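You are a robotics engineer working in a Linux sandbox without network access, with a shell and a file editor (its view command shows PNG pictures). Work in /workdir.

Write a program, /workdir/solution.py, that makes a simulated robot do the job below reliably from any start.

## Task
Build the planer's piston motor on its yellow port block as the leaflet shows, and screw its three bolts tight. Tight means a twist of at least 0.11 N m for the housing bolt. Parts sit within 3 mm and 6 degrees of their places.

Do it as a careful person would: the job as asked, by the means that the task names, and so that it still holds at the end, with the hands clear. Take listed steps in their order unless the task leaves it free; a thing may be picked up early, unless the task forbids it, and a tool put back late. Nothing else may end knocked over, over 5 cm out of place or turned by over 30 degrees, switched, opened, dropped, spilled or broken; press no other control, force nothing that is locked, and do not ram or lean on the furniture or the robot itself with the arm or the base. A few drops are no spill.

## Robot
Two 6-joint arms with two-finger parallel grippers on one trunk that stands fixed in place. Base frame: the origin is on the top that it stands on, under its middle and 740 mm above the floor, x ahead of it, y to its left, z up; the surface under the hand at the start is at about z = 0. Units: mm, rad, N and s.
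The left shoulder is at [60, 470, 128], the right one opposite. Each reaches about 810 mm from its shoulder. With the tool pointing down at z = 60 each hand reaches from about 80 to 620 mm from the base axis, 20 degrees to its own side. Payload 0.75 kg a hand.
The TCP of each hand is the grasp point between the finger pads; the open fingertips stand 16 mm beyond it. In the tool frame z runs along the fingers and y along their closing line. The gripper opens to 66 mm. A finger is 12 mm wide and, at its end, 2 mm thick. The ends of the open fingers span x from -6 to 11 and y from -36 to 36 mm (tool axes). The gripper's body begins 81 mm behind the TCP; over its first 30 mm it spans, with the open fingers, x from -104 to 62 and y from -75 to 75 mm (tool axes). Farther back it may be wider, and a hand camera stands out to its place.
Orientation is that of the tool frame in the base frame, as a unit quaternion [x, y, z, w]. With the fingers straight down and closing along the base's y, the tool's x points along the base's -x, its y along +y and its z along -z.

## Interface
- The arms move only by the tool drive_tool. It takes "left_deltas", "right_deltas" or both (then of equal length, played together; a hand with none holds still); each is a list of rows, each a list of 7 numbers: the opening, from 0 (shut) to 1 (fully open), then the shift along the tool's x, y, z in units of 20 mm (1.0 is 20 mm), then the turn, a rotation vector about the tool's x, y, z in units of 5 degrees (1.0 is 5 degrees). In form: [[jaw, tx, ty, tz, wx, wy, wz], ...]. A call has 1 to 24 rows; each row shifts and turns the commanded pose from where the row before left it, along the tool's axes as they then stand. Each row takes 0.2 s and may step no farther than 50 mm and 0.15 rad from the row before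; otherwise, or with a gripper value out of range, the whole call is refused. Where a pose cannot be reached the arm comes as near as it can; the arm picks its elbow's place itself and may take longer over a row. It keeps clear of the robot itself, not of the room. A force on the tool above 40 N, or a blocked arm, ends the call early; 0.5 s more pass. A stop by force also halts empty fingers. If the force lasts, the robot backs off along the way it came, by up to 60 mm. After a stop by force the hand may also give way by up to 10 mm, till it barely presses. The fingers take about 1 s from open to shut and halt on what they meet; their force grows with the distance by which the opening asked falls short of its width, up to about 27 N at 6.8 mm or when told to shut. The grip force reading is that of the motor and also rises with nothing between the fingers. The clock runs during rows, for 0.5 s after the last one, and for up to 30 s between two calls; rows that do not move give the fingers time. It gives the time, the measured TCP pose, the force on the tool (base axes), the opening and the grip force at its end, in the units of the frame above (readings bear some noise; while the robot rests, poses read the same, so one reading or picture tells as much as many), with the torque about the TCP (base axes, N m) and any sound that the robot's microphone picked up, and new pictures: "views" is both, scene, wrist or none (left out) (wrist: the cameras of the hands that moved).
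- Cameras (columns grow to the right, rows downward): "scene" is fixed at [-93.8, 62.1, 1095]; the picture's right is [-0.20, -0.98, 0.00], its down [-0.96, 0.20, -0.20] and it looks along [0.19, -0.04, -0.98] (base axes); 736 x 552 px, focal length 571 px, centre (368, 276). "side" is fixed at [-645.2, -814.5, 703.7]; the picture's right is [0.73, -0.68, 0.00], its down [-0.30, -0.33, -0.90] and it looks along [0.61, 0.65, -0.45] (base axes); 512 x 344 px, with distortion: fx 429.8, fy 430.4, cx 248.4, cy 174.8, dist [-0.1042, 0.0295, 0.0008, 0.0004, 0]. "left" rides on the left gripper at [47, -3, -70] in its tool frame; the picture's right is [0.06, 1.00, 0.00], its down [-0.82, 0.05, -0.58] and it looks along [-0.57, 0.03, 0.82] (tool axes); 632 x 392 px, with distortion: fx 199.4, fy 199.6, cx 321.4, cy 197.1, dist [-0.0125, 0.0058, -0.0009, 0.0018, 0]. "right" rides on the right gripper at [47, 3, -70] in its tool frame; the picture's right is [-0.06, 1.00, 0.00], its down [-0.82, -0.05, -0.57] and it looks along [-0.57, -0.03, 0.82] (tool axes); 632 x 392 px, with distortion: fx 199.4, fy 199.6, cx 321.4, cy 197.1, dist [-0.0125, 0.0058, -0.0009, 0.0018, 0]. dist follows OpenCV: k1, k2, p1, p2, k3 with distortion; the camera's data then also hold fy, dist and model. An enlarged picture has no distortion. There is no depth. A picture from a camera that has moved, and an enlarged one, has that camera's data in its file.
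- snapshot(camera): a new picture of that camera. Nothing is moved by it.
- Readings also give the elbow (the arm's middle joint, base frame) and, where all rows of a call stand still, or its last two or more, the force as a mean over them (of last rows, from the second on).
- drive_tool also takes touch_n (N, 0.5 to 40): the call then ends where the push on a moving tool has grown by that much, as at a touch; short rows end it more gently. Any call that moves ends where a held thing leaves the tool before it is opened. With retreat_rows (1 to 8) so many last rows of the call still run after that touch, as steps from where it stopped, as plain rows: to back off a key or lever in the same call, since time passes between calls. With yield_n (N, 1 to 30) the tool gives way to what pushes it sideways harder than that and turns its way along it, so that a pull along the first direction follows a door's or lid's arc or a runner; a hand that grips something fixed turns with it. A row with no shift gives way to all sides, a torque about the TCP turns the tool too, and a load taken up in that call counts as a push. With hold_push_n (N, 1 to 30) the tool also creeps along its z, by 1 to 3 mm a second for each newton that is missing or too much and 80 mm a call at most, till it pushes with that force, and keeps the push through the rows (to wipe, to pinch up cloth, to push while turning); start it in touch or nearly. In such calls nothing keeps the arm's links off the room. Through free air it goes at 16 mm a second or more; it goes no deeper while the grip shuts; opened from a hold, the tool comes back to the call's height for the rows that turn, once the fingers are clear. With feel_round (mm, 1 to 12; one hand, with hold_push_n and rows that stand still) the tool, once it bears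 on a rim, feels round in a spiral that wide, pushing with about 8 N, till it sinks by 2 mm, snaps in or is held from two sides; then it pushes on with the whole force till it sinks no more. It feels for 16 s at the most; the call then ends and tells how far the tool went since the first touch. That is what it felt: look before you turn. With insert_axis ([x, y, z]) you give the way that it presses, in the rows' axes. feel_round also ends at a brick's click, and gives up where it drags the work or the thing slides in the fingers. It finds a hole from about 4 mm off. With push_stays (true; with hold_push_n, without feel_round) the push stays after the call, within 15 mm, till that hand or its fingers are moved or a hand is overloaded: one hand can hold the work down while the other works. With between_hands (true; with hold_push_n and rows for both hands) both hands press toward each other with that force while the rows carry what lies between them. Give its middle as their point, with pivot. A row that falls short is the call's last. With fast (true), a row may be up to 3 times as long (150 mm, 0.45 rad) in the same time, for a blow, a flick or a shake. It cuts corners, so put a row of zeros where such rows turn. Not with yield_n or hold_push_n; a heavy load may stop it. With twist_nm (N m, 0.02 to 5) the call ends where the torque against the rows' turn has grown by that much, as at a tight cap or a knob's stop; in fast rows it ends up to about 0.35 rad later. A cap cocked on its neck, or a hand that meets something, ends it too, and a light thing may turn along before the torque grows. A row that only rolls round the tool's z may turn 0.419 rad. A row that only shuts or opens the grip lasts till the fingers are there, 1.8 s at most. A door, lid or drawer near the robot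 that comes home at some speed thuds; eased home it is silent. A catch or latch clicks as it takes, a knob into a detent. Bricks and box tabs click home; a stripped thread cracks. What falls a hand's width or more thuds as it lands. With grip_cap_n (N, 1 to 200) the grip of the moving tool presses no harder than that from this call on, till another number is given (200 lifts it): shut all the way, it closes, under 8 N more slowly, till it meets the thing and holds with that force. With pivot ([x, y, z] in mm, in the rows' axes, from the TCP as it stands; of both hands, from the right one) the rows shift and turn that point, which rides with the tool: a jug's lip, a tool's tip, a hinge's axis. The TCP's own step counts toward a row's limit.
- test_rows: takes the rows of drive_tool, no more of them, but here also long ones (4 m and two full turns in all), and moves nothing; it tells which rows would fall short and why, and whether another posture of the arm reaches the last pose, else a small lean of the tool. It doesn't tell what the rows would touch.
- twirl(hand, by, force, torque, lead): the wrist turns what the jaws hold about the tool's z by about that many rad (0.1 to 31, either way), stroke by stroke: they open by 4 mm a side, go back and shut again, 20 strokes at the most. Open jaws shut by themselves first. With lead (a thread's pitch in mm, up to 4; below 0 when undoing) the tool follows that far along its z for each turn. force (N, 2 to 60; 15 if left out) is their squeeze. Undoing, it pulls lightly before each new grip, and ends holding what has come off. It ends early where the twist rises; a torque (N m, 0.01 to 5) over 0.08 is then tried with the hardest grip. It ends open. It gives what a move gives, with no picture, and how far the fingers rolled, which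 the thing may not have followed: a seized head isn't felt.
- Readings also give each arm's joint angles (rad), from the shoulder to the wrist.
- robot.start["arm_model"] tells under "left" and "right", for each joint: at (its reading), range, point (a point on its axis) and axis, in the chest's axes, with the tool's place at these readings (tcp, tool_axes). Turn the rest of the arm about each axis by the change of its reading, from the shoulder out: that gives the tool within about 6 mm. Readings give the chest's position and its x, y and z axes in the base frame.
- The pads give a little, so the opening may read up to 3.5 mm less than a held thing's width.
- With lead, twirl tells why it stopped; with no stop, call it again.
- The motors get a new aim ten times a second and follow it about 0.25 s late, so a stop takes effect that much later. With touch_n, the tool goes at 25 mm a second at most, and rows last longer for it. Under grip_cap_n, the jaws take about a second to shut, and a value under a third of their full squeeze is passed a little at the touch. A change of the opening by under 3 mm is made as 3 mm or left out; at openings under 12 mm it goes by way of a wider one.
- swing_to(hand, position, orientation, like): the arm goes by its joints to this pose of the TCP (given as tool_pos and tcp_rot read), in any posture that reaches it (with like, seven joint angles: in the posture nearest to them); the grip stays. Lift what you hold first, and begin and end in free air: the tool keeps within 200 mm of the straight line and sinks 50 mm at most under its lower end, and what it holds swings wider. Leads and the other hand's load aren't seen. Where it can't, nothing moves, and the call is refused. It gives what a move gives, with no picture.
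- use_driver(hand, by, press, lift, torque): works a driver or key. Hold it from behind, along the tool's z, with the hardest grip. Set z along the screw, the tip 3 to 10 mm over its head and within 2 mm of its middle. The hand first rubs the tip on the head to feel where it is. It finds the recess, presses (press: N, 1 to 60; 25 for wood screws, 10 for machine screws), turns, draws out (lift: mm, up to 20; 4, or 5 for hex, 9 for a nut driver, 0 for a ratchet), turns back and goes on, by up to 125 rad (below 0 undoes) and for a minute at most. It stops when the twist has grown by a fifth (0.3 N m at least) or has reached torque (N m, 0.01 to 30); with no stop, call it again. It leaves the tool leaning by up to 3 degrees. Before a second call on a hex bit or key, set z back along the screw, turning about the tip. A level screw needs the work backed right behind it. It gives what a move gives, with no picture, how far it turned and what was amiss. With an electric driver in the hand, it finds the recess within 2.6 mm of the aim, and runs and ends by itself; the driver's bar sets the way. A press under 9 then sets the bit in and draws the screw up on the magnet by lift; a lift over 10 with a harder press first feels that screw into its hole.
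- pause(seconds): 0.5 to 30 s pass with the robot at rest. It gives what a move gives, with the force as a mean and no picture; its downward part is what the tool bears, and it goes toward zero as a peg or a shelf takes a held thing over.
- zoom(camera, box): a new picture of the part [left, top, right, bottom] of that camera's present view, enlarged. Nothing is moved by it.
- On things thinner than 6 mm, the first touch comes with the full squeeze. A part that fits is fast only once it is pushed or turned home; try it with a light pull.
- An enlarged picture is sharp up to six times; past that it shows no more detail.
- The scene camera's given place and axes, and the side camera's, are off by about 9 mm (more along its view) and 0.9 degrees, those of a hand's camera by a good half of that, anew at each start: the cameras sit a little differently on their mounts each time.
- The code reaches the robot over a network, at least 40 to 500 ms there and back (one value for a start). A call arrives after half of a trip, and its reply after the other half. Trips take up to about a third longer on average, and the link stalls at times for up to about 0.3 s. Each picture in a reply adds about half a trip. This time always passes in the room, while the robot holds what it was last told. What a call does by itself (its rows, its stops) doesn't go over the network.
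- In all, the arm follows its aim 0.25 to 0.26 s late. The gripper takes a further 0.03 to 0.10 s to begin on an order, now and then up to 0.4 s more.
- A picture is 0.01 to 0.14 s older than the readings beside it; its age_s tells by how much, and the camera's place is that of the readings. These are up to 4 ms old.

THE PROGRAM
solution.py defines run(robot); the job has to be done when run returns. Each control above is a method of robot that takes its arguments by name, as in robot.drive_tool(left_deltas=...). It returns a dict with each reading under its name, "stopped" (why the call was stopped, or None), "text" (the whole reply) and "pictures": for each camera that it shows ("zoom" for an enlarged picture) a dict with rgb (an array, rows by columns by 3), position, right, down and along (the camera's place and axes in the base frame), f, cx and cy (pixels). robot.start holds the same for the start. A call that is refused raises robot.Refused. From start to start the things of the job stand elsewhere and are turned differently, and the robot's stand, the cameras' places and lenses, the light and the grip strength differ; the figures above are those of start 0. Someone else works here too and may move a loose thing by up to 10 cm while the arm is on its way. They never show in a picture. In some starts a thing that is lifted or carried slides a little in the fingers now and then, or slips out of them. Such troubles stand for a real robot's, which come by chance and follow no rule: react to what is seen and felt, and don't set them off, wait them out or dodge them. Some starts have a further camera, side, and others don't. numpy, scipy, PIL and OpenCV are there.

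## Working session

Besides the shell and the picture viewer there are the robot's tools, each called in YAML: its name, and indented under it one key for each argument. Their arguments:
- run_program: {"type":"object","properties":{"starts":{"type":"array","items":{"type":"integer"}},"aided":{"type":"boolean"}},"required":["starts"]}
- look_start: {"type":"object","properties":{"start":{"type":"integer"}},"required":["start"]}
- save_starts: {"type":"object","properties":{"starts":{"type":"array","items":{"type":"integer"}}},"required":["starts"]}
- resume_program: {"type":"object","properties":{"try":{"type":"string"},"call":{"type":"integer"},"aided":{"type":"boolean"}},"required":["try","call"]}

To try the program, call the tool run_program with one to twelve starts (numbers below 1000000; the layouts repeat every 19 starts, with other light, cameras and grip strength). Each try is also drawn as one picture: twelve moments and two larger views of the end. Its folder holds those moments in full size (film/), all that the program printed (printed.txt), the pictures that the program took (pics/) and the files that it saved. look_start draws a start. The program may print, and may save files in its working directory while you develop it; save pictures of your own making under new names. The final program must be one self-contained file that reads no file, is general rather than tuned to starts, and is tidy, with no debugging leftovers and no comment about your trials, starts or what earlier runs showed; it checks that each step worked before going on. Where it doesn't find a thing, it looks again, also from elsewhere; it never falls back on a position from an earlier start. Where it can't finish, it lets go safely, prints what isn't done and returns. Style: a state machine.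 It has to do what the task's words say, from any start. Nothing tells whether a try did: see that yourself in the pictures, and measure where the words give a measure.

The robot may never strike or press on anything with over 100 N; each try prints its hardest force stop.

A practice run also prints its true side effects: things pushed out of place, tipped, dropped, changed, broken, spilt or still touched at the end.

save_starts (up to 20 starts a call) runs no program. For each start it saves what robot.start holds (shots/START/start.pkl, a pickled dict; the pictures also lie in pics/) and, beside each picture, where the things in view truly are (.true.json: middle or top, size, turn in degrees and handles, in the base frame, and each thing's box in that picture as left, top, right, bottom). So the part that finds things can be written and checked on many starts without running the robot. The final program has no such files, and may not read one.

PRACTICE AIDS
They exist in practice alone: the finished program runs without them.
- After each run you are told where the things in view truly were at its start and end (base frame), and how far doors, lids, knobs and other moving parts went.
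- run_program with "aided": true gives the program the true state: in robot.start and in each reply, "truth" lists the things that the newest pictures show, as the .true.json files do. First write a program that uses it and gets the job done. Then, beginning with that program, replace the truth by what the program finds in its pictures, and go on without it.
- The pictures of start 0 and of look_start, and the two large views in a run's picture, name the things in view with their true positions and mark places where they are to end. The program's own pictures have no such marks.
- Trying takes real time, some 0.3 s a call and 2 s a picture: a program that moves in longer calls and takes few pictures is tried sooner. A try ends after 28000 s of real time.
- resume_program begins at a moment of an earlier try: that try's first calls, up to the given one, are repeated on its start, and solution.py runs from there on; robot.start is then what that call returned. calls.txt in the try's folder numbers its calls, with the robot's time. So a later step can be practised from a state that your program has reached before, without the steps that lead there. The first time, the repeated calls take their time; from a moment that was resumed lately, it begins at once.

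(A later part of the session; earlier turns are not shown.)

```bash
cd /workdir && ls -la . src dev runs | head -120 && cat build.sh && wc -l src/*.py
```

```text
.:
total 100
drwxr-xr-x  9 agent agent  4096 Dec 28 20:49 .
drwxr-xr-x 22 root  root   4096 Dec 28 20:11 ..
drwxr-xr-x  2 agent agent  4096 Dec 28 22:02 __pycache__
-rwxr-xr-x  1 agent agent   250 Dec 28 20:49 build.sh
drwxr-xr-x  2 agent agent  4096 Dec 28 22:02 dev
drwxr-xr-x  2 agent agent  4096 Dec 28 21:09 pics
drwxr-xr-x 37 agent agent  4096 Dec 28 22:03 runs
drwxr-xr-x 21 agent agent  4096 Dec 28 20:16 shots
-rw-r--r--  1 agent agent 58352 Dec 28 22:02 solution.py
drwxr-xr-x  2 agent agent  4096 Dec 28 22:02 src
drwxr-xr-x  3 agent agent  4096 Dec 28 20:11 start0

dev:
total 272
drwxr-xr-x 2 agent agent  4096 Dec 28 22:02 .
drwxr-xr-x 9 agent agent  4096 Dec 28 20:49 ..
-rw-r--r-- 1 agent agent 19365 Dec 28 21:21 012_start0.pkl
-rw-r--r-- 1 agent agent 19365 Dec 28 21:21 012_start3.pkl
-rw-r--r-- 1 agent agent   770 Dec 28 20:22 a1.py
-rw-r--r-- 1 agent agent  2095 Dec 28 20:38 a2.py
-rw-r--r-- 1 agent agent   517 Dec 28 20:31 a3.py
-rw-r--r-- 1 agent agent   842 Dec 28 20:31 a4.py
-rw-r--r-- 1 agent agent  1964 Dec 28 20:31 a5.py
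-rw-r--r-- 1 agent agent  3559 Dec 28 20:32 a6.py
-rw-r--r-- 1 agent agent  1381 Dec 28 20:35 a7.py
-rw-r--r-- 1 agent agent  1175 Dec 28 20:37 a8.py
-rw-r--r-- 1 agent agent   820 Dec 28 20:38 a9.py
-rw-r--r-- 1 agent agent   474 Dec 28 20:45 b1.py
-rw-r--r-- 1 agent agent   809 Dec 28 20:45 b2.py
-rw-r--r-- 1 agent agent   256 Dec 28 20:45 b3.py
-rw-r--r-- 1 agent agent   700 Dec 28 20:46 b4.py
-rw-r--r-- 1 agent agent   939 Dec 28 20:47 b5.py
-rw-r--r-- 1 agent agent   286 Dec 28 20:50 b6.py
-rw-r--r-- 1 agent agent  1075 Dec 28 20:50 b7.py
-rw-r--r-- 1 agent agent   290 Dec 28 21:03 b8.py
-rw-r--r-- 1 agent agent  2359 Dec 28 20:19 base0.py
-rw-r--r-- 1 agent agent  1657 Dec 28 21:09 c1.py
-rw-r--r-- 1 agent agent  1019 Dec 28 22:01 c10.py
-rw-r--r-- 1 agent agent   983 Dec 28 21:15 c2.py
-rw-r--r-- 1 agent agent  1399 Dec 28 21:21 c3.py
-rw-r--r-- 1 agent agent  1430 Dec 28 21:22 c4.py
-rw-r--r-- 1 agent agent  1013 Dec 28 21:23 c5.py
-rw-r--r-- 1 agent agent   573 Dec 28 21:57 c6.py
-rw-r--r-- 1 agent agent   563 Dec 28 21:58 c7.py
-rw-r--r-- 1 agent agent   533 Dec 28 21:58 c8.py
-rw-r--r-- 1 agent agent  1400 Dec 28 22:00 c9.py
-rw-r--r-- 1 agent agent  2063 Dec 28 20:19 e1.py
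-rw-r--r-- 1 agent agent  1203 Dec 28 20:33 e2.py
-rw-r--r-- 1 agent agent  1212 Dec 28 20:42 e3.py
-rw-r--r-- 1 agent agent   425 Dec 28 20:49 e4.py
-rw-r--r-- 1 agent agent  2709 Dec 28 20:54 e5.py
-rw-r--r-- 1 agent agent  2960 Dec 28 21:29 e6.py
-rw-r--r-- 1 agent agent   454 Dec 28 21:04 e7.py
-rw-r--r-- 1 agent agent   580 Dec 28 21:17 e8.py
-rw-r--r-- 1 agent agent  2831 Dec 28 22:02 e9.py
-rw-r--r-- 1 agent agent  3481 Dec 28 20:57 harness.py
-rw-r--r-- 1 agent agent  1199 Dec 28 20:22 kin.py
-rw-r--r-- 1 agent agent  5439 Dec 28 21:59 lib.py
-rw-r--r-- 1 agent agent   908 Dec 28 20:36 plot.py
-rw-r--r-- 1 agent agent   586 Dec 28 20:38 scene0.npz
-rw-r--r-- 1 agent agent  1382 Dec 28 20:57 setup5.py
-rw-r--r-- 1 agent agent   618 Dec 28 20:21 show.py
-rw-r--r-- 1 agent agent 36700 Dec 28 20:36 tri.pkl
-rw-r--r-- 1 agent agent   457 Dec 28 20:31 xn.pkl

runs:
total 148
drwxr-xr-x 37 agent agent 4096 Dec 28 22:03 .
drwxr-xr-x  9 agent agent 4096 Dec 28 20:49 ..
drwxr-xr-x  4 agent agent 4096 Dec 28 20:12 001_start0
drwxr-xr-x  4 agent agent 4096 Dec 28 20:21 003_start0
drwxr-xr-x  4 agent agent 4096 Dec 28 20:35 004_start0
drwxr-xr-x  4 agent agent 4096 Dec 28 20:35 004_start1
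drwxr-xr-x  4 agent agent 4096 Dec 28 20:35 004_start2
drwxr-xr-x  4 agent agent 4096 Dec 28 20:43 005_start0
drwxr-xr-x  4 agent agent 4096 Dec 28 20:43 005_start1
drwxr-xr-x  4 agent agent 4096 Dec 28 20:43 005_start2
drwxr-xr-x  4 agent agent 4096 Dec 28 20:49 006_start0
drwxr-xr-x  4 agent agent 4096 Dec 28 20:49 006_start1
drwxr-xr-x  4 agent agent 4096 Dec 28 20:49 006_start10
drwxr-xr-x  4 agent agent 4096 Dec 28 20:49 006_start15
drwxr-xr-x  4 agent agent 4096 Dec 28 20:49 006_start18
drwxr-xr-x  4 agent agent 4096 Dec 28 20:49 006_start5
drwxr-xr-x  4 agent agent 4096 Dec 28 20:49 006_start6
drwxr-xr-x  4 agent agent 4096 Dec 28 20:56 007_start0
drwxr-xr-x  4 agent agent 4096 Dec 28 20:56 007_start1
drwxr-xr-x  4 agent agent 4096 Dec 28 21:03 008_start0
drwxr-xr-x  4 agent agent 4096 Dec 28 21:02 008_start1
drwxr-xr-x  4 agent agent 4096 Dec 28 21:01 008_start2
drwxr-xr-x  4 agent agent 4096 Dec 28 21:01 008_start3
drwxr-xr-x  4 agent agent 4096 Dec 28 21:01 008_start4
drwxr-xr-x  4 agent agent 4096 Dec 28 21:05 009_start0
drwxr-xr-x  4 agent agent 4096 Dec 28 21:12 010_start0
drwxr-xr-x  4 agent agent 4096 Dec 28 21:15 011_start0
drwxr-xr-x  4 agent agent 4096 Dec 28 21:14 011_start1
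drwxr-xr-x  4 agent agent 4096 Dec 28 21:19 012_start0
drwxr-xr-x  4 agent agent 4096 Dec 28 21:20 012_start3
drwxr-xr-x  4 agent agent 4096 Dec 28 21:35 013_start0
drwxr-xr-x  4 agent agent 4096 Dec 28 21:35 013_start1
drwxr-xr-x  4 agent agent 4096 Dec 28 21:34 013_start2
drwxr-xr-x  4 agent agent 4096 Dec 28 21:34 013_start3
drwxr-xr-x  4 agent agent 4096 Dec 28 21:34 013_start4
drwxr-xr-x  4 agent agent 4096 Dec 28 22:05 014_start1
drwxr-xr-x  4 agent agent 4096 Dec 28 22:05 014_start2

src:
total 72
drwxr-xr-x 2 agent agent  4096 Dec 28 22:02 .
drwxr-xr-x 9 agent agent  4096 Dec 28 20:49 ..
-rw-r--r-- 1 agent agent  2545 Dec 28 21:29 00_head.py
-rw-r--r-- 1 agent agent  7090 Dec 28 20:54 10_shapes.py
-rw-r--r-- 1 agent agent  3579 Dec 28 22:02 15_parts.py
-rw-r--r-- 1 agent agent 10544 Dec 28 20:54 20_vision.py
-rw-r--r-- 1 agent agent  1643 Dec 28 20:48 25_fingers.py
-rw-r--r-- 1 agent agent  3385 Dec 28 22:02 30_estimate.py
-rw-r--r-- 1 agent agent  9002 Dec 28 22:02 40_arm.py
-rw-r--r-- 1 agent agent  6819 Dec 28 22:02 50_sight.py
#!/bin/bash
# usage: build.sh [experiment.py]   (no argument: the final file)
cd /workdir
if [ -z "$1" ]; then cat src/*.py > solution.py; else cat src/*.py dev/harness.py "$@" > solution.py; fi
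python3 -m py_compile solution.py && wc -l solution.py
   94 src/00_head.py
  134 src/10_shapes.py
   52 src/15_parts.py
  194 src/20_vision.py
   33 src/25_fingers.py
   90 src/30_estimate.py
  191 src/40_arm.py
  131 src/50_sight.py
   76 src/60_hands.py
   46 src/70_fitting.py
 1041 total
```

```bash
cd /workdir && cat src/00_head.py src/10_shapes.py src/15_parts.py
```

```text
"""Builds the piston motor on its port block and tightens the three housing bolts.

Every part is found and followed by fitting a model of its edges to the pictures. The hands are
steered joint by joint, with the joints' friction allowed for, until the held part is seen to stand
over its place. Units: mm, rad and N; poses are 4 x 4 matrices.
"""
import cv2
import numpy as np
from scipy.spatial.transform import Rotation

DEG = np.pi / 180
UP = np.array([0.0, 0.0, 1.0])
OPENING = 66.0
TIP = 18.15
SAG = np.array([0, 22, 5, 0, 1, 0]) / 1000
PLAY = np.array([3, 22, 8, 2.5, 3.5, 3]) / 1000
LEARNING = np.array([0.3, 0.7, 0.4, 0.2, 0.3, 0.2])
STIFFNESS = np.array([100, 240, 220, 30, 40, 10]) * 1000.0


# ---------------------------------------------------------------------------------------- poses

def pose(position=(0, 0, 0), rotation=None):
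    T = np.eye(4)
    T[:3, 3] = position
    if rotation is not None:
        T[:3, :3] = rotation
    return T


def rot(vector):
    return cv2.Rodrigues(np.asarray(vector, float))[0]


def rotvec(R):
    return Rotation.from_matrix(R).as_rotvec()


def upright(x=0.0, y=0.0, z=0.0, yaw=0.0):
    return pose((x, y, z), rot(UP * yaw))


def raised(T, height):
    return pose(UP * height) @ T


def inv(T):
    return pose(-T[:3, :3].T @ T[:3, 3], T[:3, :3].T)


def apply(T, points):
    return np.asarray(points, float) @ T[:3, :3].T + T[:3, 3]


def moved(T, twist):
    """T shifted by twist[:3] and turned about its own origin by twist[3:], both in outer axes."""
    return pose(T[:3, 3] + twist[:3], rot(twist[3:]) @ T[:3, :3])


def twist_between(A, B):
    """The twist that takes pose A to pose B."""
    return np.r_[B[:3, 3] - A[:3, 3], rotvec(B[:3, :3] @ A[:3, :3].T)]


def spread(T, sigmas):
    """The covariance, in outer axes, of a twist with these spreads along and about T's own axes."""
    axes = np.kron(np.eye(2), T[:3, :3])
    return axes @ np.diag(np.square(sigmas)) @ axes.T


def carried(lever):
    """The matrix that refers a twist to a point `lever` away from its origin."""
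    matrix = np.eye(6)
    matrix[:3, 3:] = np.cross(np.eye(3), lever).T
    return matrix


def yaw_of(T):
    return np.arctan2(T[1, 0] - T[0, 1], T[0, 0] + T[1, 1])


def tilt_of(T):
    return np.arccos(np.clip(T[2, 2], -1, 1))


def wrap(angle, period=2 * np.pi):
    return (angle + period / 2) % period - period / 2


def ring(radius, count, phase=0.0):
    angles = phase + 2 * np.pi * np.arange(count) / count
    return np.c_[radius * np.cos(angles), radius * np.sin(angles)]


# --------------------------------------------------------------------------------------- shapes

def outline(discs, grow, spacing=1.0):
    """Evenly spaced points and outward normals on the convex hull of discs (x, y, radius)."""
    normals = ring(1.0, 720, 0.001)
    owner = np.argmax(normals @ discs[:, :2].T + discs[:, 2], axis=1)
    rim = discs[owner, :2] + normals * (discs[owner, 2:] + grow)
    rim, normals = np.r_[rim, rim[:1]], np.r_[normals, normals[:1]]
    along = np.r_[0, np.cumsum(np.linalg.norm(np.diff(rim, axis=0), axis=1))]
    count = max(12, int(along[-1] / spacing))
    stations = (np.arange(count) + 0.5) * along[-1] / count
    both = np.array([np.interp(stations, along, column) for column in np.c_[rim, normals].T]).T
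    return both[:, :2], both[:, 2:]


def radii_between(profile, z0, z1):
    """The radii of a profile [(radius, z), ...] at the two ends of a slab, or None outside it."""
    for (ra, za), (rb, zb) in zip(profile, profile[1:]):
        if za <= z0 and z1 <= zb and zb > za:
            return [ra + (rb - ra) * (z - za) / (zb - za) for z in (z0, z1)]
    return None


class Solid:
    """An upright solid with round holes.

    Its cross-section is the convex hull of `discs`, grown by the radius that `profile` gives for
    each height. `holes` is a list of (centres, profile). Profiles run from the bottom up; a third
    entry False in a profile's point marks an edge that is too faint to be looked for.
    """

    def __init__(self, profile, holes=(), discs=((0, 0, 0),), spacing=1.0):
        self.discs = np.array(discs, float)
        self.profile = [point[:2] for point in profile]
        self.rims = [(self.discs, point[0], point[1], 1) for point in profile if point[2:] != (False,)]
        bores = []
        for centres, bore in holes:
            centres = np.array(centres, float).reshape(-1, 2)
            bores.append((centres, [point[:2] for point in bore]))
            self.rims += [(np.array([[x, y, 0]]), point[0], point[1], -1)
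                          for point in bore if point[2:] != (False,) for x, y in centres]
        self.spacing, self.top = spacing, self.profile[-1][1]
        self.faces = ring(1.0, 48)
        self.support = (self.faces @ self.discs[:, :2].T + self.discs[:, 2]).max(axis=1)
        levels = sorted({z for _, z in self.profile} | {z for _, bore in bores for _, z in bore})
        self.slabs = []
        for z0, z1 in zip(levels, levels[1:]):
            outer = radii_between(self.profile, z0, z1)
            inner = [(centres, radii_between(bore, z0, z1)) for centres, bore in bores]
            if outer is not None:
                self.slabs.append((z0, z1, outer, [hole for hole in inner if hole[1] is not None]))

    def edges(self):
        """Points on the solid's rims, with the rims' directions there."""
        points, tangents = [np.zeros((0, 3))], [np.zeros((0, 3))]
        for discs, grow, z, _ in self.rims:
            rim, normals = outline(discs, grow, self.spacing)
            points.append(np.c_[rim, np.full(len(rim), z)])
            tangents.append(np.c_[-normals[:, 1], normals[:, 0], np.zeros(len(rim))])
        return np.vstack(points), np.vstack(tangents)

    def limbs(self, eye):
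        """Points on the lines where a round solid's sides turn away from the eye."""
        points, tangents = [np.zeros((0, 3))], [np.zeros((0, 3))]
        centre = self.discs[0, :2]
        offset = eye[:2] - centre
        reach, bearing = np.hypot(*offset), np.arctan2(offset[1], offset[0])
        for (ra, za), (rb, zb) in zip(self.profile, self.profile[1:]):
            if len(self.discs) == 1 and ra == rb and zb - za > 2.5 and reach > 1.2 * ra:
                heights = np.arange(za + 0.5, zb - 0.4, self.spacing)
                for angle in bearing + np.arccos(ra / reach) * np.array([-1, 1]):
                    points.append(np.c_[np.tile(centre + ring(ra, 1, angle)[0], (len(heights), 1)), heights])
                    tangents.append(np.tile(UP, (len(heights), 1)))
        return np.vstack(points), np.vstack(tangents)

    def gaps(self, points):
        """How far points lie outside the solid's widest outline."""
        return (points[:, :2] @ self.faces.T - self.support).max(axis=1) - max(radius for radius, _ in self.profile)

    def hides(self, points, eye, slack):
        """Which points the solid hides from the eye; it counts as thinner all round by `slack`."""
        hidden = np.zeros(len(points), bool)
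        rays = eye - points
        rise = np.where(np.abs(rays[:, 2]) < 1e-6, 1e-6, rays[:, 2])
        for z0, z1, outer, holes in self.slabs:
            t = np.clip((np.array([[z0 + 0.02], [z1 - 0.02]]) - points[:, 2]) / rise, 0, 1)
            index = np.flatnonzero((t[0] != t[1]) & ~hidden)
            ends = points[index] + t[:, index, None] * rays[index]
            share = (ends[..., 2] - z0) / (z1 - z0)
            crossed = self._crosses(ends[..., :2], outer[0] + (outer[1] - outer[0]) * share - slack)
            for centres, (ra, rb) in holes:
                gaps = np.linalg.norm(ends[:, :, None, :2] - centres, axis=3)
                crossed &= ~(gaps < (ra + (rb - ra) * share + slack)[..., None]).all(axis=0).any(axis=1)
            hidden[index[crossed]] = True
        return hidden

    def _crosses(self, ends, radii):
        if len(self.discs) == 1:
            a, step = ends[0] - self.discs[0, :2], ends[1] - ends[0]
            s = np.clip(-(a * step).sum(axis=1) / ((step ** 2).sum(axis=1) + 1e-9), 0, 1)
            return np.any([np.linalg.norm(a + u[:, None] * step, axis=1) < radii[0] + u * (radii[1] - radii[0])
                           for u in (s, 0 * s, 0 * s + 1)], axis=0)
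        a, b = ends @ self.faces.T - self.support - radii[..., None]
        s = a / np.where(a == b, 1e-9, a - b)
        enter = np.where(a > 0, np.where(b > 0, 2, s), 0).max(axis=1)
        leave = np.where((b > 0) & (a <= 0), s, 1).min(axis=1)
        return enter < leave


class Shape:
    """A rigid thing made of solids. It looks the same after a turn by `period` about its z.

    `arcs` lists further edges around its axis as (radius, z, first angle, last angle).
    """

    def __init__(self, name, solids, period=0.0, arcs=()):
        self.name, self.solids, self.period = name, solids, period
        edges = [solid.edges() for solid in solids]
        for radius, z, first, last in arcs:
            angles = np.arange(first, last, 1 / radius)
            cos, sin = np.cos(angles), np.sin(angles)
            edges.append((np.c_[radius * cos, radius * sin, 0 * cos + z], np.c_[-sin, cos, 0 * cos]))
        self.points, self.tangents = map(np.vstack, zip(*edges))
        self.height = max(solid.top for solid in solids)
        self.radius = np.hypot(*self.points[:, :2].T).max()

    def contours(self, eye):
        parts = [(self.points, self.tangents)] + [solid.limbs(eye) for solid in self.solids]
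        return map(np.vstack, zip(*parts))

    def hides(self, points, eye, slack):
        return np.any([solid.hides(points, eye, slack) for solid in self.solids], axis=0)


AXIS = (0, 0)
LUGS = ring(47, 3)
BORES = ring(21.5, 9)
FLANGE = [(x, y, 10) for x, y in LUGS] + [(0, 0, 39)]
WASHERS = [(x, y) for x in (-63, 63) for y in (-73, 73)]
PINS = [(-24, 0), (24, 0)]
BLOCK = Shape("port block", [
    Solid([(0, 0), (0, 8)], discs=[(x, y, 8) for x in (-67, 67) for y in (-77, 77)], spacing=2),
    *[Solid([(6.7, 8, False), (6.7, 9)], discs=[(x, y, 0)]) for x, y in WASHERS],
    Solid([(0, 8), (0, 42)], [(LUGS, [(4.2, 20, False), (4.2, 39.5), (6.5, 42)])], FLANGE),
    Solid([(32.5, 42, False), (32.5, 44), (31.5, 45)]),
    Solid([(10, 45), (10, 53), (8, 55)], [(AXIS, [(5, 45), (5, 53.5), (6.5, 55)])]),
    *[Solid([(2, 45), (2, 49, False)], discs=[(x, y, 0)], spacing=0.7) for x, y in PINS],
], 2 * np.pi)
VALVE = Shape("valve plate", [Solid([(29.5, 0), (29.5, 5)], [
    (AXIS, [(10.5, 0), (10.5, 3.8), (11.7, 5)]), (PINS, [(2.8, 0), (2.8, 3.8), (4, 5)])])], np.pi,
    [(radius, 5, (middle - 45) * DEG, (middle + 45) * DEG) for radius in (18.7, 24.3) for middle in (90, 270)])
BARREL = Shape("cylinder barrel", [
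    Solid([(30, 0), (30, 40)], [(BORES, [(6.4, 5, False), (6.4, 39.2), (7.2, 40)])]),
    Solid([(10, 40), (10, 47), (9, 48)], [(AXIS, [(7.5, 40, False), (7.5, 47), (8.3, 48)])])], 40 * DEG)
GUIDE = Shape("ball guide", [Solid([(14.5, 0), (14.5, 6.3), (13.8, 7), (11.8, 7), (11.8, 14)],
                                   [(AXIS, [(10.8, 0), (10.8, 14)])], spacing=0.6)])
RETAINER = Shape("piston retainer", [Solid([(30, 0), (30, 4)], [
    (AXIS, [(12.5, 0), (12.5, 4)]), (BORES, [(6.6, 0), (6.6, 4)])])], 40 * DEG)
PISTON = Shape("piston", [Solid([(6, 0), (6, 34.6), (5.2, 35.4), (5.2, 36.3, False), (5.9, 39, False),
                                 (5.9, 45, False), (7, 45), (7, 49)], spacing=0.5)])
SHAFT = Shape("drive shaft", [Solid([(5, 0), (5, 15, False), (5.8, 15, False), (5.8, 22, False), (7.2, 24, False),
                                     (7.2, 46.5, False), (9.5, 46.5), (9.5, 60), (8, 61.5), (8, 105.5), (6.5, 107)],
                                    spacing=0.6)])
THRUST = Shape("thrust plate", [Solid([(29.5, 0), (29.5, 5)], [(AXIS, [(10, 0), (10, 3.8), (11.2, 5)])])])
HOUSING = Shape("motor housing", [
    Solid([(38, 0), (38, 74, False)]),
    *[Solid([(9, 0), (9, 74, False)], discs=[(x, y, 0)]) for x, y in LUGS],
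    Solid([(0, 74), (0, 82)], [(LUGS, [(4.5, 74, False), (4.5, 80.5), (6, 82)])], FLANGE),
    Solid([(15, 82), (15, 98)], [(AXIS, [(8.8, 82, False), (8.8, 98)])])], 120 * DEG)
BOLT = Shape("housing bolt", [
    Solid([(2.8, 0, False), (3.9, 2.7), (3.9, 88.5, False), (8.5, 88.5), (8.5, 90.5)], spacing=0.6),
    Solid([(0, 90.5), (0, 99), (-1, 100)], discs=[(x, y, 0) for x, y in ring(7.5, 6, 30 * DEG)], spacing=0.6)], 60 * DEG)

TRAY_HOLES = [(x, y) for x in (-46, 0, 46) for y in (-46, 0, 46)]
TRAY = Shape("piston tray", [
    Solid([(0, 0, False), (0, 4)], discs=[(x, y, 5) for x in (-58, 58) for y in (-78, 78)], spacing=2),
    Solid([(0, 4, False), (0, 18.3)], [(TRAY_HOLES, [(7.4, 4, False), (7.4, 18.3)])],
          [(x, y, 4) for x in (-59, 59) for y in (-59, 59)], spacing=1.5)], np.pi)
SHAFT_HOLE = (0, 69)
BOLT_HOLES = [(0, 23), (0, -23), (0, -69)]
STAND = Shape("bolt stand", [
    Solid([(0, 0, False), (0, 4)], discs=[(x, y, 5) for x in (-13, 13) for y in (-100, 100)], spacing=1.5),
    Solid([(0, 4, False), (0, 34)], [(SHAFT_HOLE, [(8.2, 4, False), (8.2, 34)]), (BOLT_HOLES, [(5.1, 4, False), (5.1, 34)])],
          [(x, y, 4) for x in (-14, 14) for y in (-81, 81)], spacing=1.5)], 2 * np.pi)
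RAIL_TOP = 13.0
DISCS = {BARREL: 40, RETAINER: 4, VALVE: 5, THRUST: 5}
```

```bash
cd /workdir && cat src/20_vision.py src/25_fingers.py
```

```text
# --------------------------------------------------------------------------------------- vision

class View:
    """A picture without distortion. `mask` marks the pixels that the fingers cover."""

    def __init__(self, picture):
        self.rgb = picture["rgb"]
        self.f = picture["f"]
        self.centre = np.array([picture["cx"], picture["cy"]]) - 0.5
        axes = np.array([picture["right"], picture["down"], picture["along"]], float).T
        self.given = pose(picture["position"], Rotation.from_matrix(axes).as_matrix())
        self.image = cv2.GaussianBlur(32 * np.sqrt(self.rgb.astype(np.float32) + 16), (0, 0), 0.8)
        self.mask = np.zeros(self.rgb.shape[:2], np.uint8)

    def project(self, points):
        """Pixels of points given in the camera's frame."""
        return self.f * points[..., :2] / np.maximum(points[..., 2:], 1.0) + self.centre

    def shows(self, pixels, border=3):
        height, width = self.mask.shape
        u, v = np.round(pixels).astype(int).T
        inside = (u >= border) & (u < width - border) & (v >= border) & (v < height - border)
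        inside[inside] = self.mask[v[inside], u[inside]] == 0
        return inside

    def sample(self, image, pixels):
        u, v = (np.ascontiguousarray(pixels[..., i], np.float32) for i in (0, 1))
        return cv2.remap(image, u, v, cv2.INTER_LINEAR, borderMode=cv2.BORDER_REPLICATE)

    def normals(self, points, tangents):
        """Pixels of edge points, and the edges' normals in the picture."""
        pixels = self.project(points)
        step = self.project(points + 0.01 * tangents) - pixels
        step /= np.linalg.norm(step, axis=1, keepdims=True) + 1e-12
        return pixels, np.c_[step[:, 1], -step[:, 0]]

    def crossings(self, pixels, normals, reach):
        """Offsets and strengths (0 to 1) of the picture's edges that cross the given normals."""
        offsets = np.arange(-reach - 2, reach + 3, dtype=float)
        along = np.c_[-normals[:, 1], normals[:, 0]]
        line = pixels[:, None] + offsets[:, None] * normals[:, None]
        left, middle, right = (self.sample(self.image, line + k * along[:, None]) for k in (-1.2, 0, 1.2))
        smooth = (left + middle + right) / 3
        slope = np.linalg.norm(smooth[:, 2:] - smooth[:, :-2], axis=2) / 2
        askew = np.linalg.norm(right - left, axis=2)[:, 2:-2] / 2.4
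        before, here, after = slope[:, :-2], slope[:, 1:-1], slope[:, 2:]
        peak = (here > before) & (here >= after)
        shift = np.where(peak, 0.5 * (before - after) / np.minimum(before - 2 * here + after, -1e-6), 0)
        clear = np.maximum(here - 1.5 * askew, 0)
        return offsets[2:-2] + shift, np.where(peak, clear ** 2 / (clear ** 2 + 12.0 ** 2), 0)


def visible_edges(view, shape, T, others=()):
    """The shape's edge points that the view shows, with their directions, in the camera's frame.

    T is its pose in that frame, and `others` lists the (shape, pose) of what may hide it.
    """
    points, tangents = shape.contours(inv(T)[:3, 3])
    points, tangents = apply(T, points), tangents @ T[:3, :3].T
    keep = np.flatnonzero((points[:, 2] > 10) & view.shows(view.project(points)))
    for (screen, place), slack in [(other, -1.0) for other in others] + [((shape, T), 0.12)]:
        back = inv(place)
        keep = keep[~screen.hides(apply(back, points[keep]), back[:3, 3], slack)]
    return points[keep], tangents[keep]


class Fit:
    """A pose in the camera's frame, how well the picture bears it out, and what it tells of it."""

    def __init__(self, T, support=0.0, count=0, information=np.zeros((6, 6))):
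        self.T, self.support, self.count, self.information = T, support, count, information


def pixel_jacobian(view, points, normals, origin):
    """How edge points move along their normals under a twist about `origin`."""
    scale = view.f / points[:, 2:]
    pull = scale * np.c_[normals, -(normals * points[:, :2]).sum(axis=1) / points[:, 2]]
    return np.c_[pull, np.cross(points - origin, pull)]


def fit_edges(view, shape, T, prior, doubt, others, blur):
    """Refines a pose T whose edges may be off by `blur` pixels. `doubt` is the prior's covariance."""
    stiffness = np.linalg.inv(doubt)
    for stage, sigma in enumerate([s for s in (8, 5, 3, 2, 1.4) if s <= blur] + [1.0, 0.8]):
        if stage % 2 == 0:
            points, tangents = visible_edges(view, shape, T, others)
            if len(points) < 12:
                return Fit(prior)
            local, local_tangents = apply(inv(T), points), tangents @ T[:3, :3]
        anchors, normals = view.normals(apply(T, local), local_tangents @ T[:3, :3].T)
        offsets, strengths = view.crossings(anchors, normals, int(2.5 * sigma + 2))
        for _ in range(6):
            points = apply(T, local)
            gaps = offsets - ((view.project(points) - anchors) * normals).sum(axis=1)[:, None]
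            votes = strengths * np.exp(-0.5 * (gaps / sigma) ** 2)
            total = votes.sum(axis=1)
            pulls = (votes * gaps).sum(axis=1) / (total + 1e-9)
            weights = total / (total + 0.25) / (6 * sigma ** 2)
            J = pixel_jacobian(view, points, normals, T[:3, 3])
            information = J.T @ (J * weights[:, None])
            T = moved(T, np.linalg.solve(information + stiffness,
                                         J.T @ (weights * pulls) + stiffness @ twist_between(T, prior)))
    return Fit(T, votes.max(axis=1).mean(), len(points), information)


def shift_search(view, points, tangents, reach):
    """The turn about the camera, by up to `reach` pixels, that lays edge points best on the picture's edges."""
    pixels, normals = view.normals(points, tangents)
    scale = min(1.0, 24 / reach)
    reach = int(np.ceil(reach * scale))
    field = edge_field(cv2.resize(view.image, None, fx=scale, fy=scale, interpolation=cv2.INTER_AREA))
    field = cv2.copyMakeBorder(field, *[reach + 1] * 4, cv2.BORDER_CONSTANT, value=0)
    u, v = np.round((pixels + 0.5) * scale - 0.5).astype(int).T + 1
    template = np.zeros((np.ptp(v) + 1, np.ptp(u) + 1, 2), np.float32)
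    np.add.at(template, (v - v.min(), u - u.min()), doubled(normals))
    window = field[v.min():v.max() + 2 * reach + 1, u.min():u.max() + 2 * reach + 1]
    shift = (np.array(cv2.minMaxLoc(cv2.matchTemplate(window, template, cv2.TM_CCORR))[3]) - reach) / scale
    middle = pixels.mean(axis=0) - view.centre
    a, b = (np.r_[p, view.f] / np.linalg.norm(np.r_[p, view.f]) for p in (middle, middle + shift))
    return rot(np.cross(a, b))


def locate(view, shape, prior, doubt, others=()):
    """Fits a shape that is expected at `prior`, searching as widely as the covariance `doubt` asks."""
    points, tangents = visible_edges(view, shape, prior, others)
    if len(points) < 12:
        return Fit(prior)
    J = pixel_jacobian(view, points, view.normals(points, tangents)[1], prior[:3, 3])
    blur = np.sqrt(((J @ doubt) * J).sum(axis=1).max())
    axis = prior[:3, 2]
    swing = min(2 * np.sqrt(axis @ doubt[3:, 3:] @ axis), shape.period / 2)
    count = int(swing * shape.radius / 3 + 0.5)
    fits = []
    for yaw in np.arange(-count, count + 1) * swing / (count + 0.5):
        T = prior @ upright(yaw=yaw)
        fits.append(fit_edges(view, shape, T, prior, doubt, others, min(blur + 1, 3)))
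        if blur > 3 and fits[-1].count:
            turn = shift_search(view, *visible_edges(view, shape, T, others), 2.5 * blur)
            T = pose(turn @ T[:3, 3], (turn if blur > 25 else np.eye(3)) @ T[:3, :3])
            fits.append(fit_edges(view, shape, T, prior, doubt, others, 2 + blur / 4))

    def merit(fit):
        twist = twist_between(prior, fit.T)
        return fit.support - 0.004 * twist @ np.linalg.solve(doubt, twist)
    return max(fits, key=merit)


def doubled(directions):
    """Directions as vectors at twice their angle, so that opposite ones are alike."""
    x, y = directions[..., 0], directions[..., 1]
    return np.stack([x * x - y * y, 2 * x * y], axis=-1)


def edge_field(image, soften=1.0):
    """Each pixel's edge direction as a doubled vector, of length near 1 on a clear edge."""
    slopes = np.stack([cv2.Sobel(image, cv2.CV_32F, 1, 0), cv2.Sobel(image, cv2.CV_32F, 0, 1)], axis=-1) / 8
    field = doubled(slopes).sum(axis=2) / ((slopes ** 2).sum(axis=(2, 3)) + 14.0 ** 2)[..., None]
    return cv2.GaussianBlur(field.astype(np.float32), (0, 0), soften)


def plan_search(view, camera, shape, floor, area, count):
    """The `count` places where an upright shape standing at height `floor` matches the picture best.

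    `area` is (x0, y0, x1, y1). Gives (score, pose) pairs, best first.
    """
    cell = np.clip(shape.radius / 28, 1.0, 2.5)
    sight = camera[:3, 3] - np.array([area[0] + area[2], area[1] + area[3], 2 * floor]) / 2
    margin = int(shape.radius / cell) + 2
    xs, ys = (area[i] + cell * np.arange(-margin, int((area[i + 2] - area[i]) / cell) + margin + 1) for i in (0, 1))
    grid = np.stack(np.meshgrid(xs, ys), axis=-1)
    heights, shown = shape.points[:, 2], ~shape.hides(shape.points, sight, 0.12)
    levels = [z for z in np.unique(heights) if shown[heights == z].mean() > 0.6]
    image = cv2.GaussianBlur(view.image, (0, 0), max(0.3, 0.4 * cell * view.f / np.linalg.norm(sight)))
    fields = {}
    for z in levels:
        pixels = view.project(apply(inv(camera), np.dstack([grid, np.full(grid.shape[:2], floor + z)])))
        seen = view.shows(pixels.reshape(-1, 2)).reshape(grid.shape[:2])
        fields[z] = edge_field(view.sample(image, pixels)) * seen[..., None]
    best, best_yaw = np.full((len(ys) - 2 * margin, len(xs) - 2 * margin), -1.0), 0.0
    for yaw in np.arange(0, shape.period + 1e-6, 2 * cell / shape.radius):
        R, score = rot(UP * yaw), 0
        for z in levels:
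            template = np.zeros((2 * margin + 1, 2 * margin + 1, 2), np.float32)
            u, v = np.round(shape.points[heights == z] @ R[:2].T / cell).astype(int).T + margin
            np.add.at(template, (v, u), -doubled(shape.tangents[heights == z] @ R.T))
            score = score + cv2.matchTemplate(fields[z], template, cv2.TM_CCORR) / np.isin(heights, levels).sum()
        best_yaw = np.where(score > best, yaw, best_yaw)
        best = np.maximum(best, score)
    places = []
    for _ in range(count):
        v, u = np.unravel_index(best.argmax(), best.shape)
        places.append((best[v, u], upright(xs[u + margin], ys[v + margin], floor, best_yaw[v, u])))
        cv2.circle(best, (int(u), int(v)), int(20 / cell), -1.0, -1)
    return places


class Fingers:
    """The edges of a gripper's two fingers at one opening, in the tool frame."""

    period, radius = 0.0, 40.0
    NEAR, FAR, OUTER = np.array([[0.194, 0.105, -1], [-0.353, 0.098, -1], [0.198, 0.453, -1]])

    def __init__(self, width):
        near, far = np.array([7.8, width / 2 - 0.05, TIP]), np.array([-2.25, width / 2 - 0.05, TIP])
        outer = near + [0, 1.55, 0]
        lines = [(near, far, 24), (near, outer, 3), (near, near + 45 * self.NEAR, 30),
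                 (far, far + 45 * self.FAR, 45), (outer, outer + 45 * self.OUTER, 45)]
        points = np.vstack([np.linspace(a, b, 2 * count + 1)[1::2] for a, b, count in lines])
        tangents = np.vstack([np.tile((b - a) / np.linalg.norm(b - a), (count, 1)) for a, b, count in lines])
        knuckle, root = outer + 58 * self.OUTER, far + 78 * self.FAR
        cover = np.array([far, near, outer, knuckle, knuckle + [0, 90, 0], root + [0, 90, 0], root])
        mirror = np.array([1, -1, 1])
        self.points, self.tangents = np.r_[points, points * mirror], np.r_[tangents, tangents * mirror]
        self.covers = [cover, cover * mirror]

    def contours(self, eye):
        return self.points, self.tangents

    def hides(self, points, eye, slack):
        return np.zeros(len(points), bool)

    def mask(self, view, mount):
        """Marks the fingers in a view from the camera at `mount`."""
        for cover in self.covers:
            corners = np.round(view.project(apply(inv(mount), cover))).astype(np.int32)
            cv2.fillPoly(view.mask, [corners], 1)
            cv2.polylines(view.mask, [corners], True, 1, int(3 + view.f / 60))
```

```bash
cd /workdir && cat src/30_estimate.py src/40_arm.py
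```

```text
# ------------------------------------------------------------------------------------- estimate

class Thing:
    """A part or a fixture. It rests at `place`, or is carried by the arm `holder`."""

    def __init__(self, shape, T):
        self.shape, self.place, self.holder = shape, T, None

    @property
    def pose(self):
        return self.holder.tool() @ self.holder.grip if self.holder else self.place

    def nudge(self, twist):
        self.place = moved(self.place, twist)

    def source(self):
        """The member whose unknowns set the thing's pose, and how the pose changes with them."""
        if self.holder:
            return self.holder, self.holder.riding(self.holder.grip)[1]
        return self, np.eye(6)

    def corners(self, margin=0.0):
        """Points that enclose the thing."""
        rim = ring(self.shape.radius + margin, 12)
        return apply(self.pose, [(x, y, z) for x, y in rim for z in (0, self.shape.height)])


class SceneCamera:
    name = "scene"

    def __init__(self, robot, estimate):
        self.lens = View(robot.start["pictures"]["scene"])
        self.pose = self.lens.given
        estimate.reset(self, spread(self.pose, [7, 7, 14, 0.012, 0.012, 0.012]))

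    def nudge(self, twist):
        self.pose = moved(self.pose, twist)

    def as_camera(self):
        """The camera's pose, and how that changes with its six unknowns."""
        return self.pose, np.eye(6)


class Estimate:
    """A Kalman filter over six unknowns of each member: a pose, or an arm's joint offsets."""

    def __init__(self):
        self.members, self.P = [], np.zeros((0, 0))

    def span(self, member):
        if member not in self.members:
            self.members.append(member)
            self.P = np.pad(self.P, (0, 6))
        first = 6 * self.members.index(member)
        return slice(first, first + 6)

    def loosen(self, member, covariance):
        span = self.span(member)
        self.P[span, span] += covariance

    def reset(self, member, covariance):
        span = self.span(member)
        self.P[span], self.P[:, span] = 0, 0
        self.P[span, span] = covariance

    def sighting(self, eye, thing):
        """The pose in which a camera should see a thing, its covariance and its derivative."""
        camera, camera_jacobian = eye.as_camera()
        axes = np.kron(np.eye(2), camera[:3, :3].T)
        H = np.zeros((6, len(self.P)))
        member, jacobian = thing.source()
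        H[:, self.span(member)] = axes @ jacobian
        H[:, self.span(eye)] = -axes @ carried(thing.pose[:3, 3] - camera[:3, 3]) @ camera_jacobian
        T = inv(camera) @ thing.pose
        distance = np.linalg.norm(T[:3, 3])
        noise = np.diag(np.r_[[0.0007 * distance] * 3, [0.15 / thing.shape.radius] * 3] ** 2)
        noise[:3, :3] += 0.003 ** 2 * np.outer(T[:3, 3], T[:3, 3])
        return T, H @ self.P @ H.T + noise, H

    def update(self, eye, thing, fit):
        T, doubt, H = self.sighting(eye, thing)
        stiffness = np.linalg.inv(doubt)
        gain = self.P @ H.T @ stiffness
        self.P = self.P - gain @ (doubt - np.linalg.inv(stiffness + fit.information)) @ gain.T
        self.P = (self.P + self.P.T) / 2
        for member, step in zip(self.members, (gain @ twist_between(T, fit.T)).reshape(-1, 6)):
            member.nudge(step)
            self.loosen(member, np.diag((0.03 * step) ** 2))


# ------------------------------------------------------------------------------------------ arms

JOINTS = [0, 1, 3, 4, 5, 6]
DOWN = np.diag([-1.0, 1.0, -1.0])


class Trouble(Exception):
    """A step did not go as it should."""


class Chain:
    """The kinematics of an arm's six joints in the base frame."""

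    def __init__(self, start, side):
        model = start["arm_model"][side]
        chest = pose(start["chest position"], np.array(start["chest axes"]).T)
        axes = np.array(model["axis"])[JOINTS] @ chest[:3, :3].T
        self.axes = axes / np.linalg.norm(axes, axis=1, keepdims=True)
        self.points = apply(chest, np.array(model["point"])[JOINTS])
        self.zero = np.array(model["at"])[JOINTS]
        self.tool = chest @ pose(model["tcp"], Rotation.from_matrix(np.array(model["tool_axes"]).T).as_matrix())

    def forward(self, joints):
        """The tool's pose and its twist for a unit turn of each joint."""
        T, axes, points = np.eye(4), [], []
        for axis, point, angle in zip(self.axes, self.points, joints - self.zero):
            axes.append(T[:3, :3] @ axis)
            points.append(apply(T, point))
            R = rot(axis * angle)
            T = T @ pose(point - R @ point, R)
        T = T @ self.tool
        return T, np.c_[np.cross(axes, T[:3, 3] - points), axes].T

    def inverse(self, target, joints):
        for _ in range(60):
            T, J = self.forward(joints)
            step = np.linalg.solve(J, twist_between(T, target))
            if np.abs(step).max() < 1e-6:
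                return joints
            joints = joints + step * min(1.0, 0.2 / np.abs(step).max())
        raise Trouble("a pose is out of reach")


class Arm:
    """An arm with its gripper and camera.

    `joints` are the joint readings and `offsets` what the true angles differ from them. Friction
    lets a joint rest within `play` of its aim plus `sag`; both are learnt while the arm moves.
    """

    def __init__(self, robot, side, estimate):
        self.robot, self.name, self.estimate = robot, side, estimate
        self.chain = Chain(robot.start, side)
        self.offsets = np.zeros(6)
        self.sag, self.play = SAG.copy(), PLAY.copy()
        self.joints = self.aim = np.array(robot.start[side + "_joint angles"])[JOINTS]
        self.jaw, self.load, self.grip = 1.0, None, None
        self.lens = View(robot.start["pictures"][side])
        self.mount = inv(self.chain.tool) @ self.lens.given
        estimate.reset(self, np.eye(6) * 0.035 ** 2)
        self.take_reading(robot.start)

    def nudge(self, step):
        self.offsets = self.offsets + step

    def tool(self):
        """Where the tool truly is."""
        return self.chain.forward(self.joints + self.offsets)[0]

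    def riding(self, T):
        """The pose of a frame that is fixed to the tool, and how it changes with the joints."""
        tool, J = self.chain.forward(self.joints + self.offsets)
        return tool @ T, carried(tool[:3, :3] @ T[:3, 3]) @ J

    def as_camera(self):
        return self.riding(self.mount)

    def take_reading(self, reply):
        """Merges the coarse joint readings with the finer reading of the tool's position."""
        coarse = np.array(reply[self.name + "_joint angles"])[JOINTS]
        T, J = self.chain.forward(coarse)
        gap = reply[self.name + "_tool_pos"] - T[:3, 3]
        joints = coarse + J[:3].T @ np.linalg.solve(J[:3] @ J[:3].T + np.eye(3) * 120.0 ** 2, gap)
        self.estimate.loosen(self, np.eye(6) * (0.0003 ** 2 + 0.008 ** 2 * ((joints - self.joints) ** 2).sum()))
        self.joints, self.width = joints, reply[self.name + "_grip_width"]
        self.force = np.array(reply[self.name + "_force"])

    def drive(self, aims, **options):
        """Plays a list of joint aims. Raises Trouble where the robot stops the move."""
        rows, here = [], self.chain.forward(self.aim)[0]
        for aim in aims:
            there = self.chain.forward(aim)[0]
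            twist = twist_between(here, there)
            count = int(max(np.linalg.norm(twist[:3]) / 48, np.linalg.norm(twist[3:]) / 0.14)) + 1
            for _ in range(count):
                step = twist.reshape(2, 3) @ here[:3, :3] / count
                rows.append([self.jaw, *(step[0] / 20).tolist(), *(step[1] / (5 * DEG)).tolist()])
                here = moved(here, twist / count)
        self.aim = aims[-1]
        for first in range(0, len(rows), 24):
            reply = self.robot.drive_tool(**{self.name + "_deltas": rows[first:first + 24]}, **options)
            self.take_reading(reply)
            if reply["stopped"]:
                self.aim = self.joints
                raise Trouble(reply["stopped"])

    def follow(self, path, free=True):
        """Leads the joints along a path of readings, then eases the aims so that nothing creeps on."""
        heading = np.sign(path[-1] - self.joints) * (np.abs(path[-1] - self.joints) > 2e-4)
        moving, aims, here = heading != 0, [], self.joints
        for joints in path:
            heading = np.where(moving & (np.abs(joints - here) > 2e-4), np.sign(joints - here), heading)
            if not aims:
                aims.append(np.where(moving, here - self.sag + 0.8 * heading * self.play, self.aim))
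            aims.append(np.where(moving, joints - self.sag + heading * self.play, self.aim))
            here = joints
        self.drive(aims + [aims[-1]] * 2 + [aims[-1] - heading * self.play])
        if free:
            miss = (self.joints - path[-1]) * moving * LEARNING
            play = np.clip(self.play - 0.25 * heading * miss, 0.5 * PLAY, 2 * PLAY)
            self.sag, self.play = self.sag + miss + heading * (play - self.play), play

    def joints_for(self, target):
        return self.chain.inverse(target, self.joints + self.offsets) - self.offsets

    def line(self, start, goal, pace):
        """A path of readings that takes the tool straight from `start` to `goal`, `pace` mm a row."""
        ends = [self.chain.forward(joints)[0][:3, 3] for joints in (start, goal)]
        count = int(max(np.linalg.norm(ends[1] - ends[0]) / pace, np.abs(goal - start).max() / 0.11)) + 1
        path = []
        for share in np.arange(1, count + 1) / count:
            joints = start + share * (goal - start)
            T = pose(ends[0] + share * (ends[1] - ends[0]), self.chain.forward(joints)[0][:3, :3])
            path.append(self.chain.inverse(T, joints))
        return path

    def move(self, *targets, pace=35.0, free=True):
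        path = [self.joints]
        for target in targets:
            path += self.line(path[-1], self.chain.inverse(target, path[-1] + self.offsets) - self.offsets, pace)
        self.follow(path[1:], free)

    def trim(self, target, point, slack):
        """Takes out a small error with as few joints as will do, since the large ones stick most.

        `slack` is what may remain: the shifts of `point` (in the tool frame), then the tool's turns.
        """
        tool, J = self.chain.forward(self.joints + self.offsets)
        scale = carried(tool[:3, :3] @ point) / np.array(slack)[:, None]
        error, J = scale @ twist_between(tool, target), scale @ J
        if np.abs(error).max() < 1:
            return True
        for joints in ([3, 4, 5], [0, 3, 4, 5], [2, 3, 4, 5], [1, 3, 4, 5], [0, 2, 3, 4, 5], list(range(6))):
            step = np.zeros(6)
            step[joints] = np.linalg.lstsq(J[:, joints], error, rcond=None)[0]
            if np.abs(error - J @ step).max() < 0.7:
                break
        self.follow([self.joints + step * (np.abs(J * step).max(axis=0) > 0.3)])
        return False

    def steer(self, target, point, slack):
        return any(self.trim(target, point, slack) for _ in range(7))

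    def push(self, force):
        """Presses with a force (base axes) on what the tool touches."""
        J = self.chain.forward(self.joints + self.offsets)[1]
        give = J[:3].T @ force / STIFFNESS
        self.drive([self.joints - self.sag + give + np.clip(give / 0.004, -1, 1) * self.play] * 3)

    def relax(self):
        self.drive([self.joints - self.sag])

    def settle(self, target):
        """Swings to a pose in free air, which leaves the robot's own aim known again."""
        aim = self.joints_for(target) - self.sag
        T = self.chain.forward(aim)[0]
        self.take_reading(self.robot.swing_to(
            hand=self.name, position=T[:3, 3].tolist(), like=np.insert(aim, 2, 0).tolist(),
            orientation=Rotation.from_matrix(T[:3, :3]).as_quat().tolist()))
        self.aim = aim

    def set_jaw(self, width, **options):
        self.jaw = float(np.clip(width / OPENING, 0, 1))
        self.drive([self.aim], **options)

    def pointing_down(self, point, turn=0.0):
        """The tool's pose at `point`, fingers down, with the wrist rolled by `turn` from its middle."""
        dx, dy = np.asarray(point)[:2] - self.chain.points[0, :2]
        return pose(point, rot(UP * (np.arctan2(dy, dx) + turn)) @ DOWN)
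```

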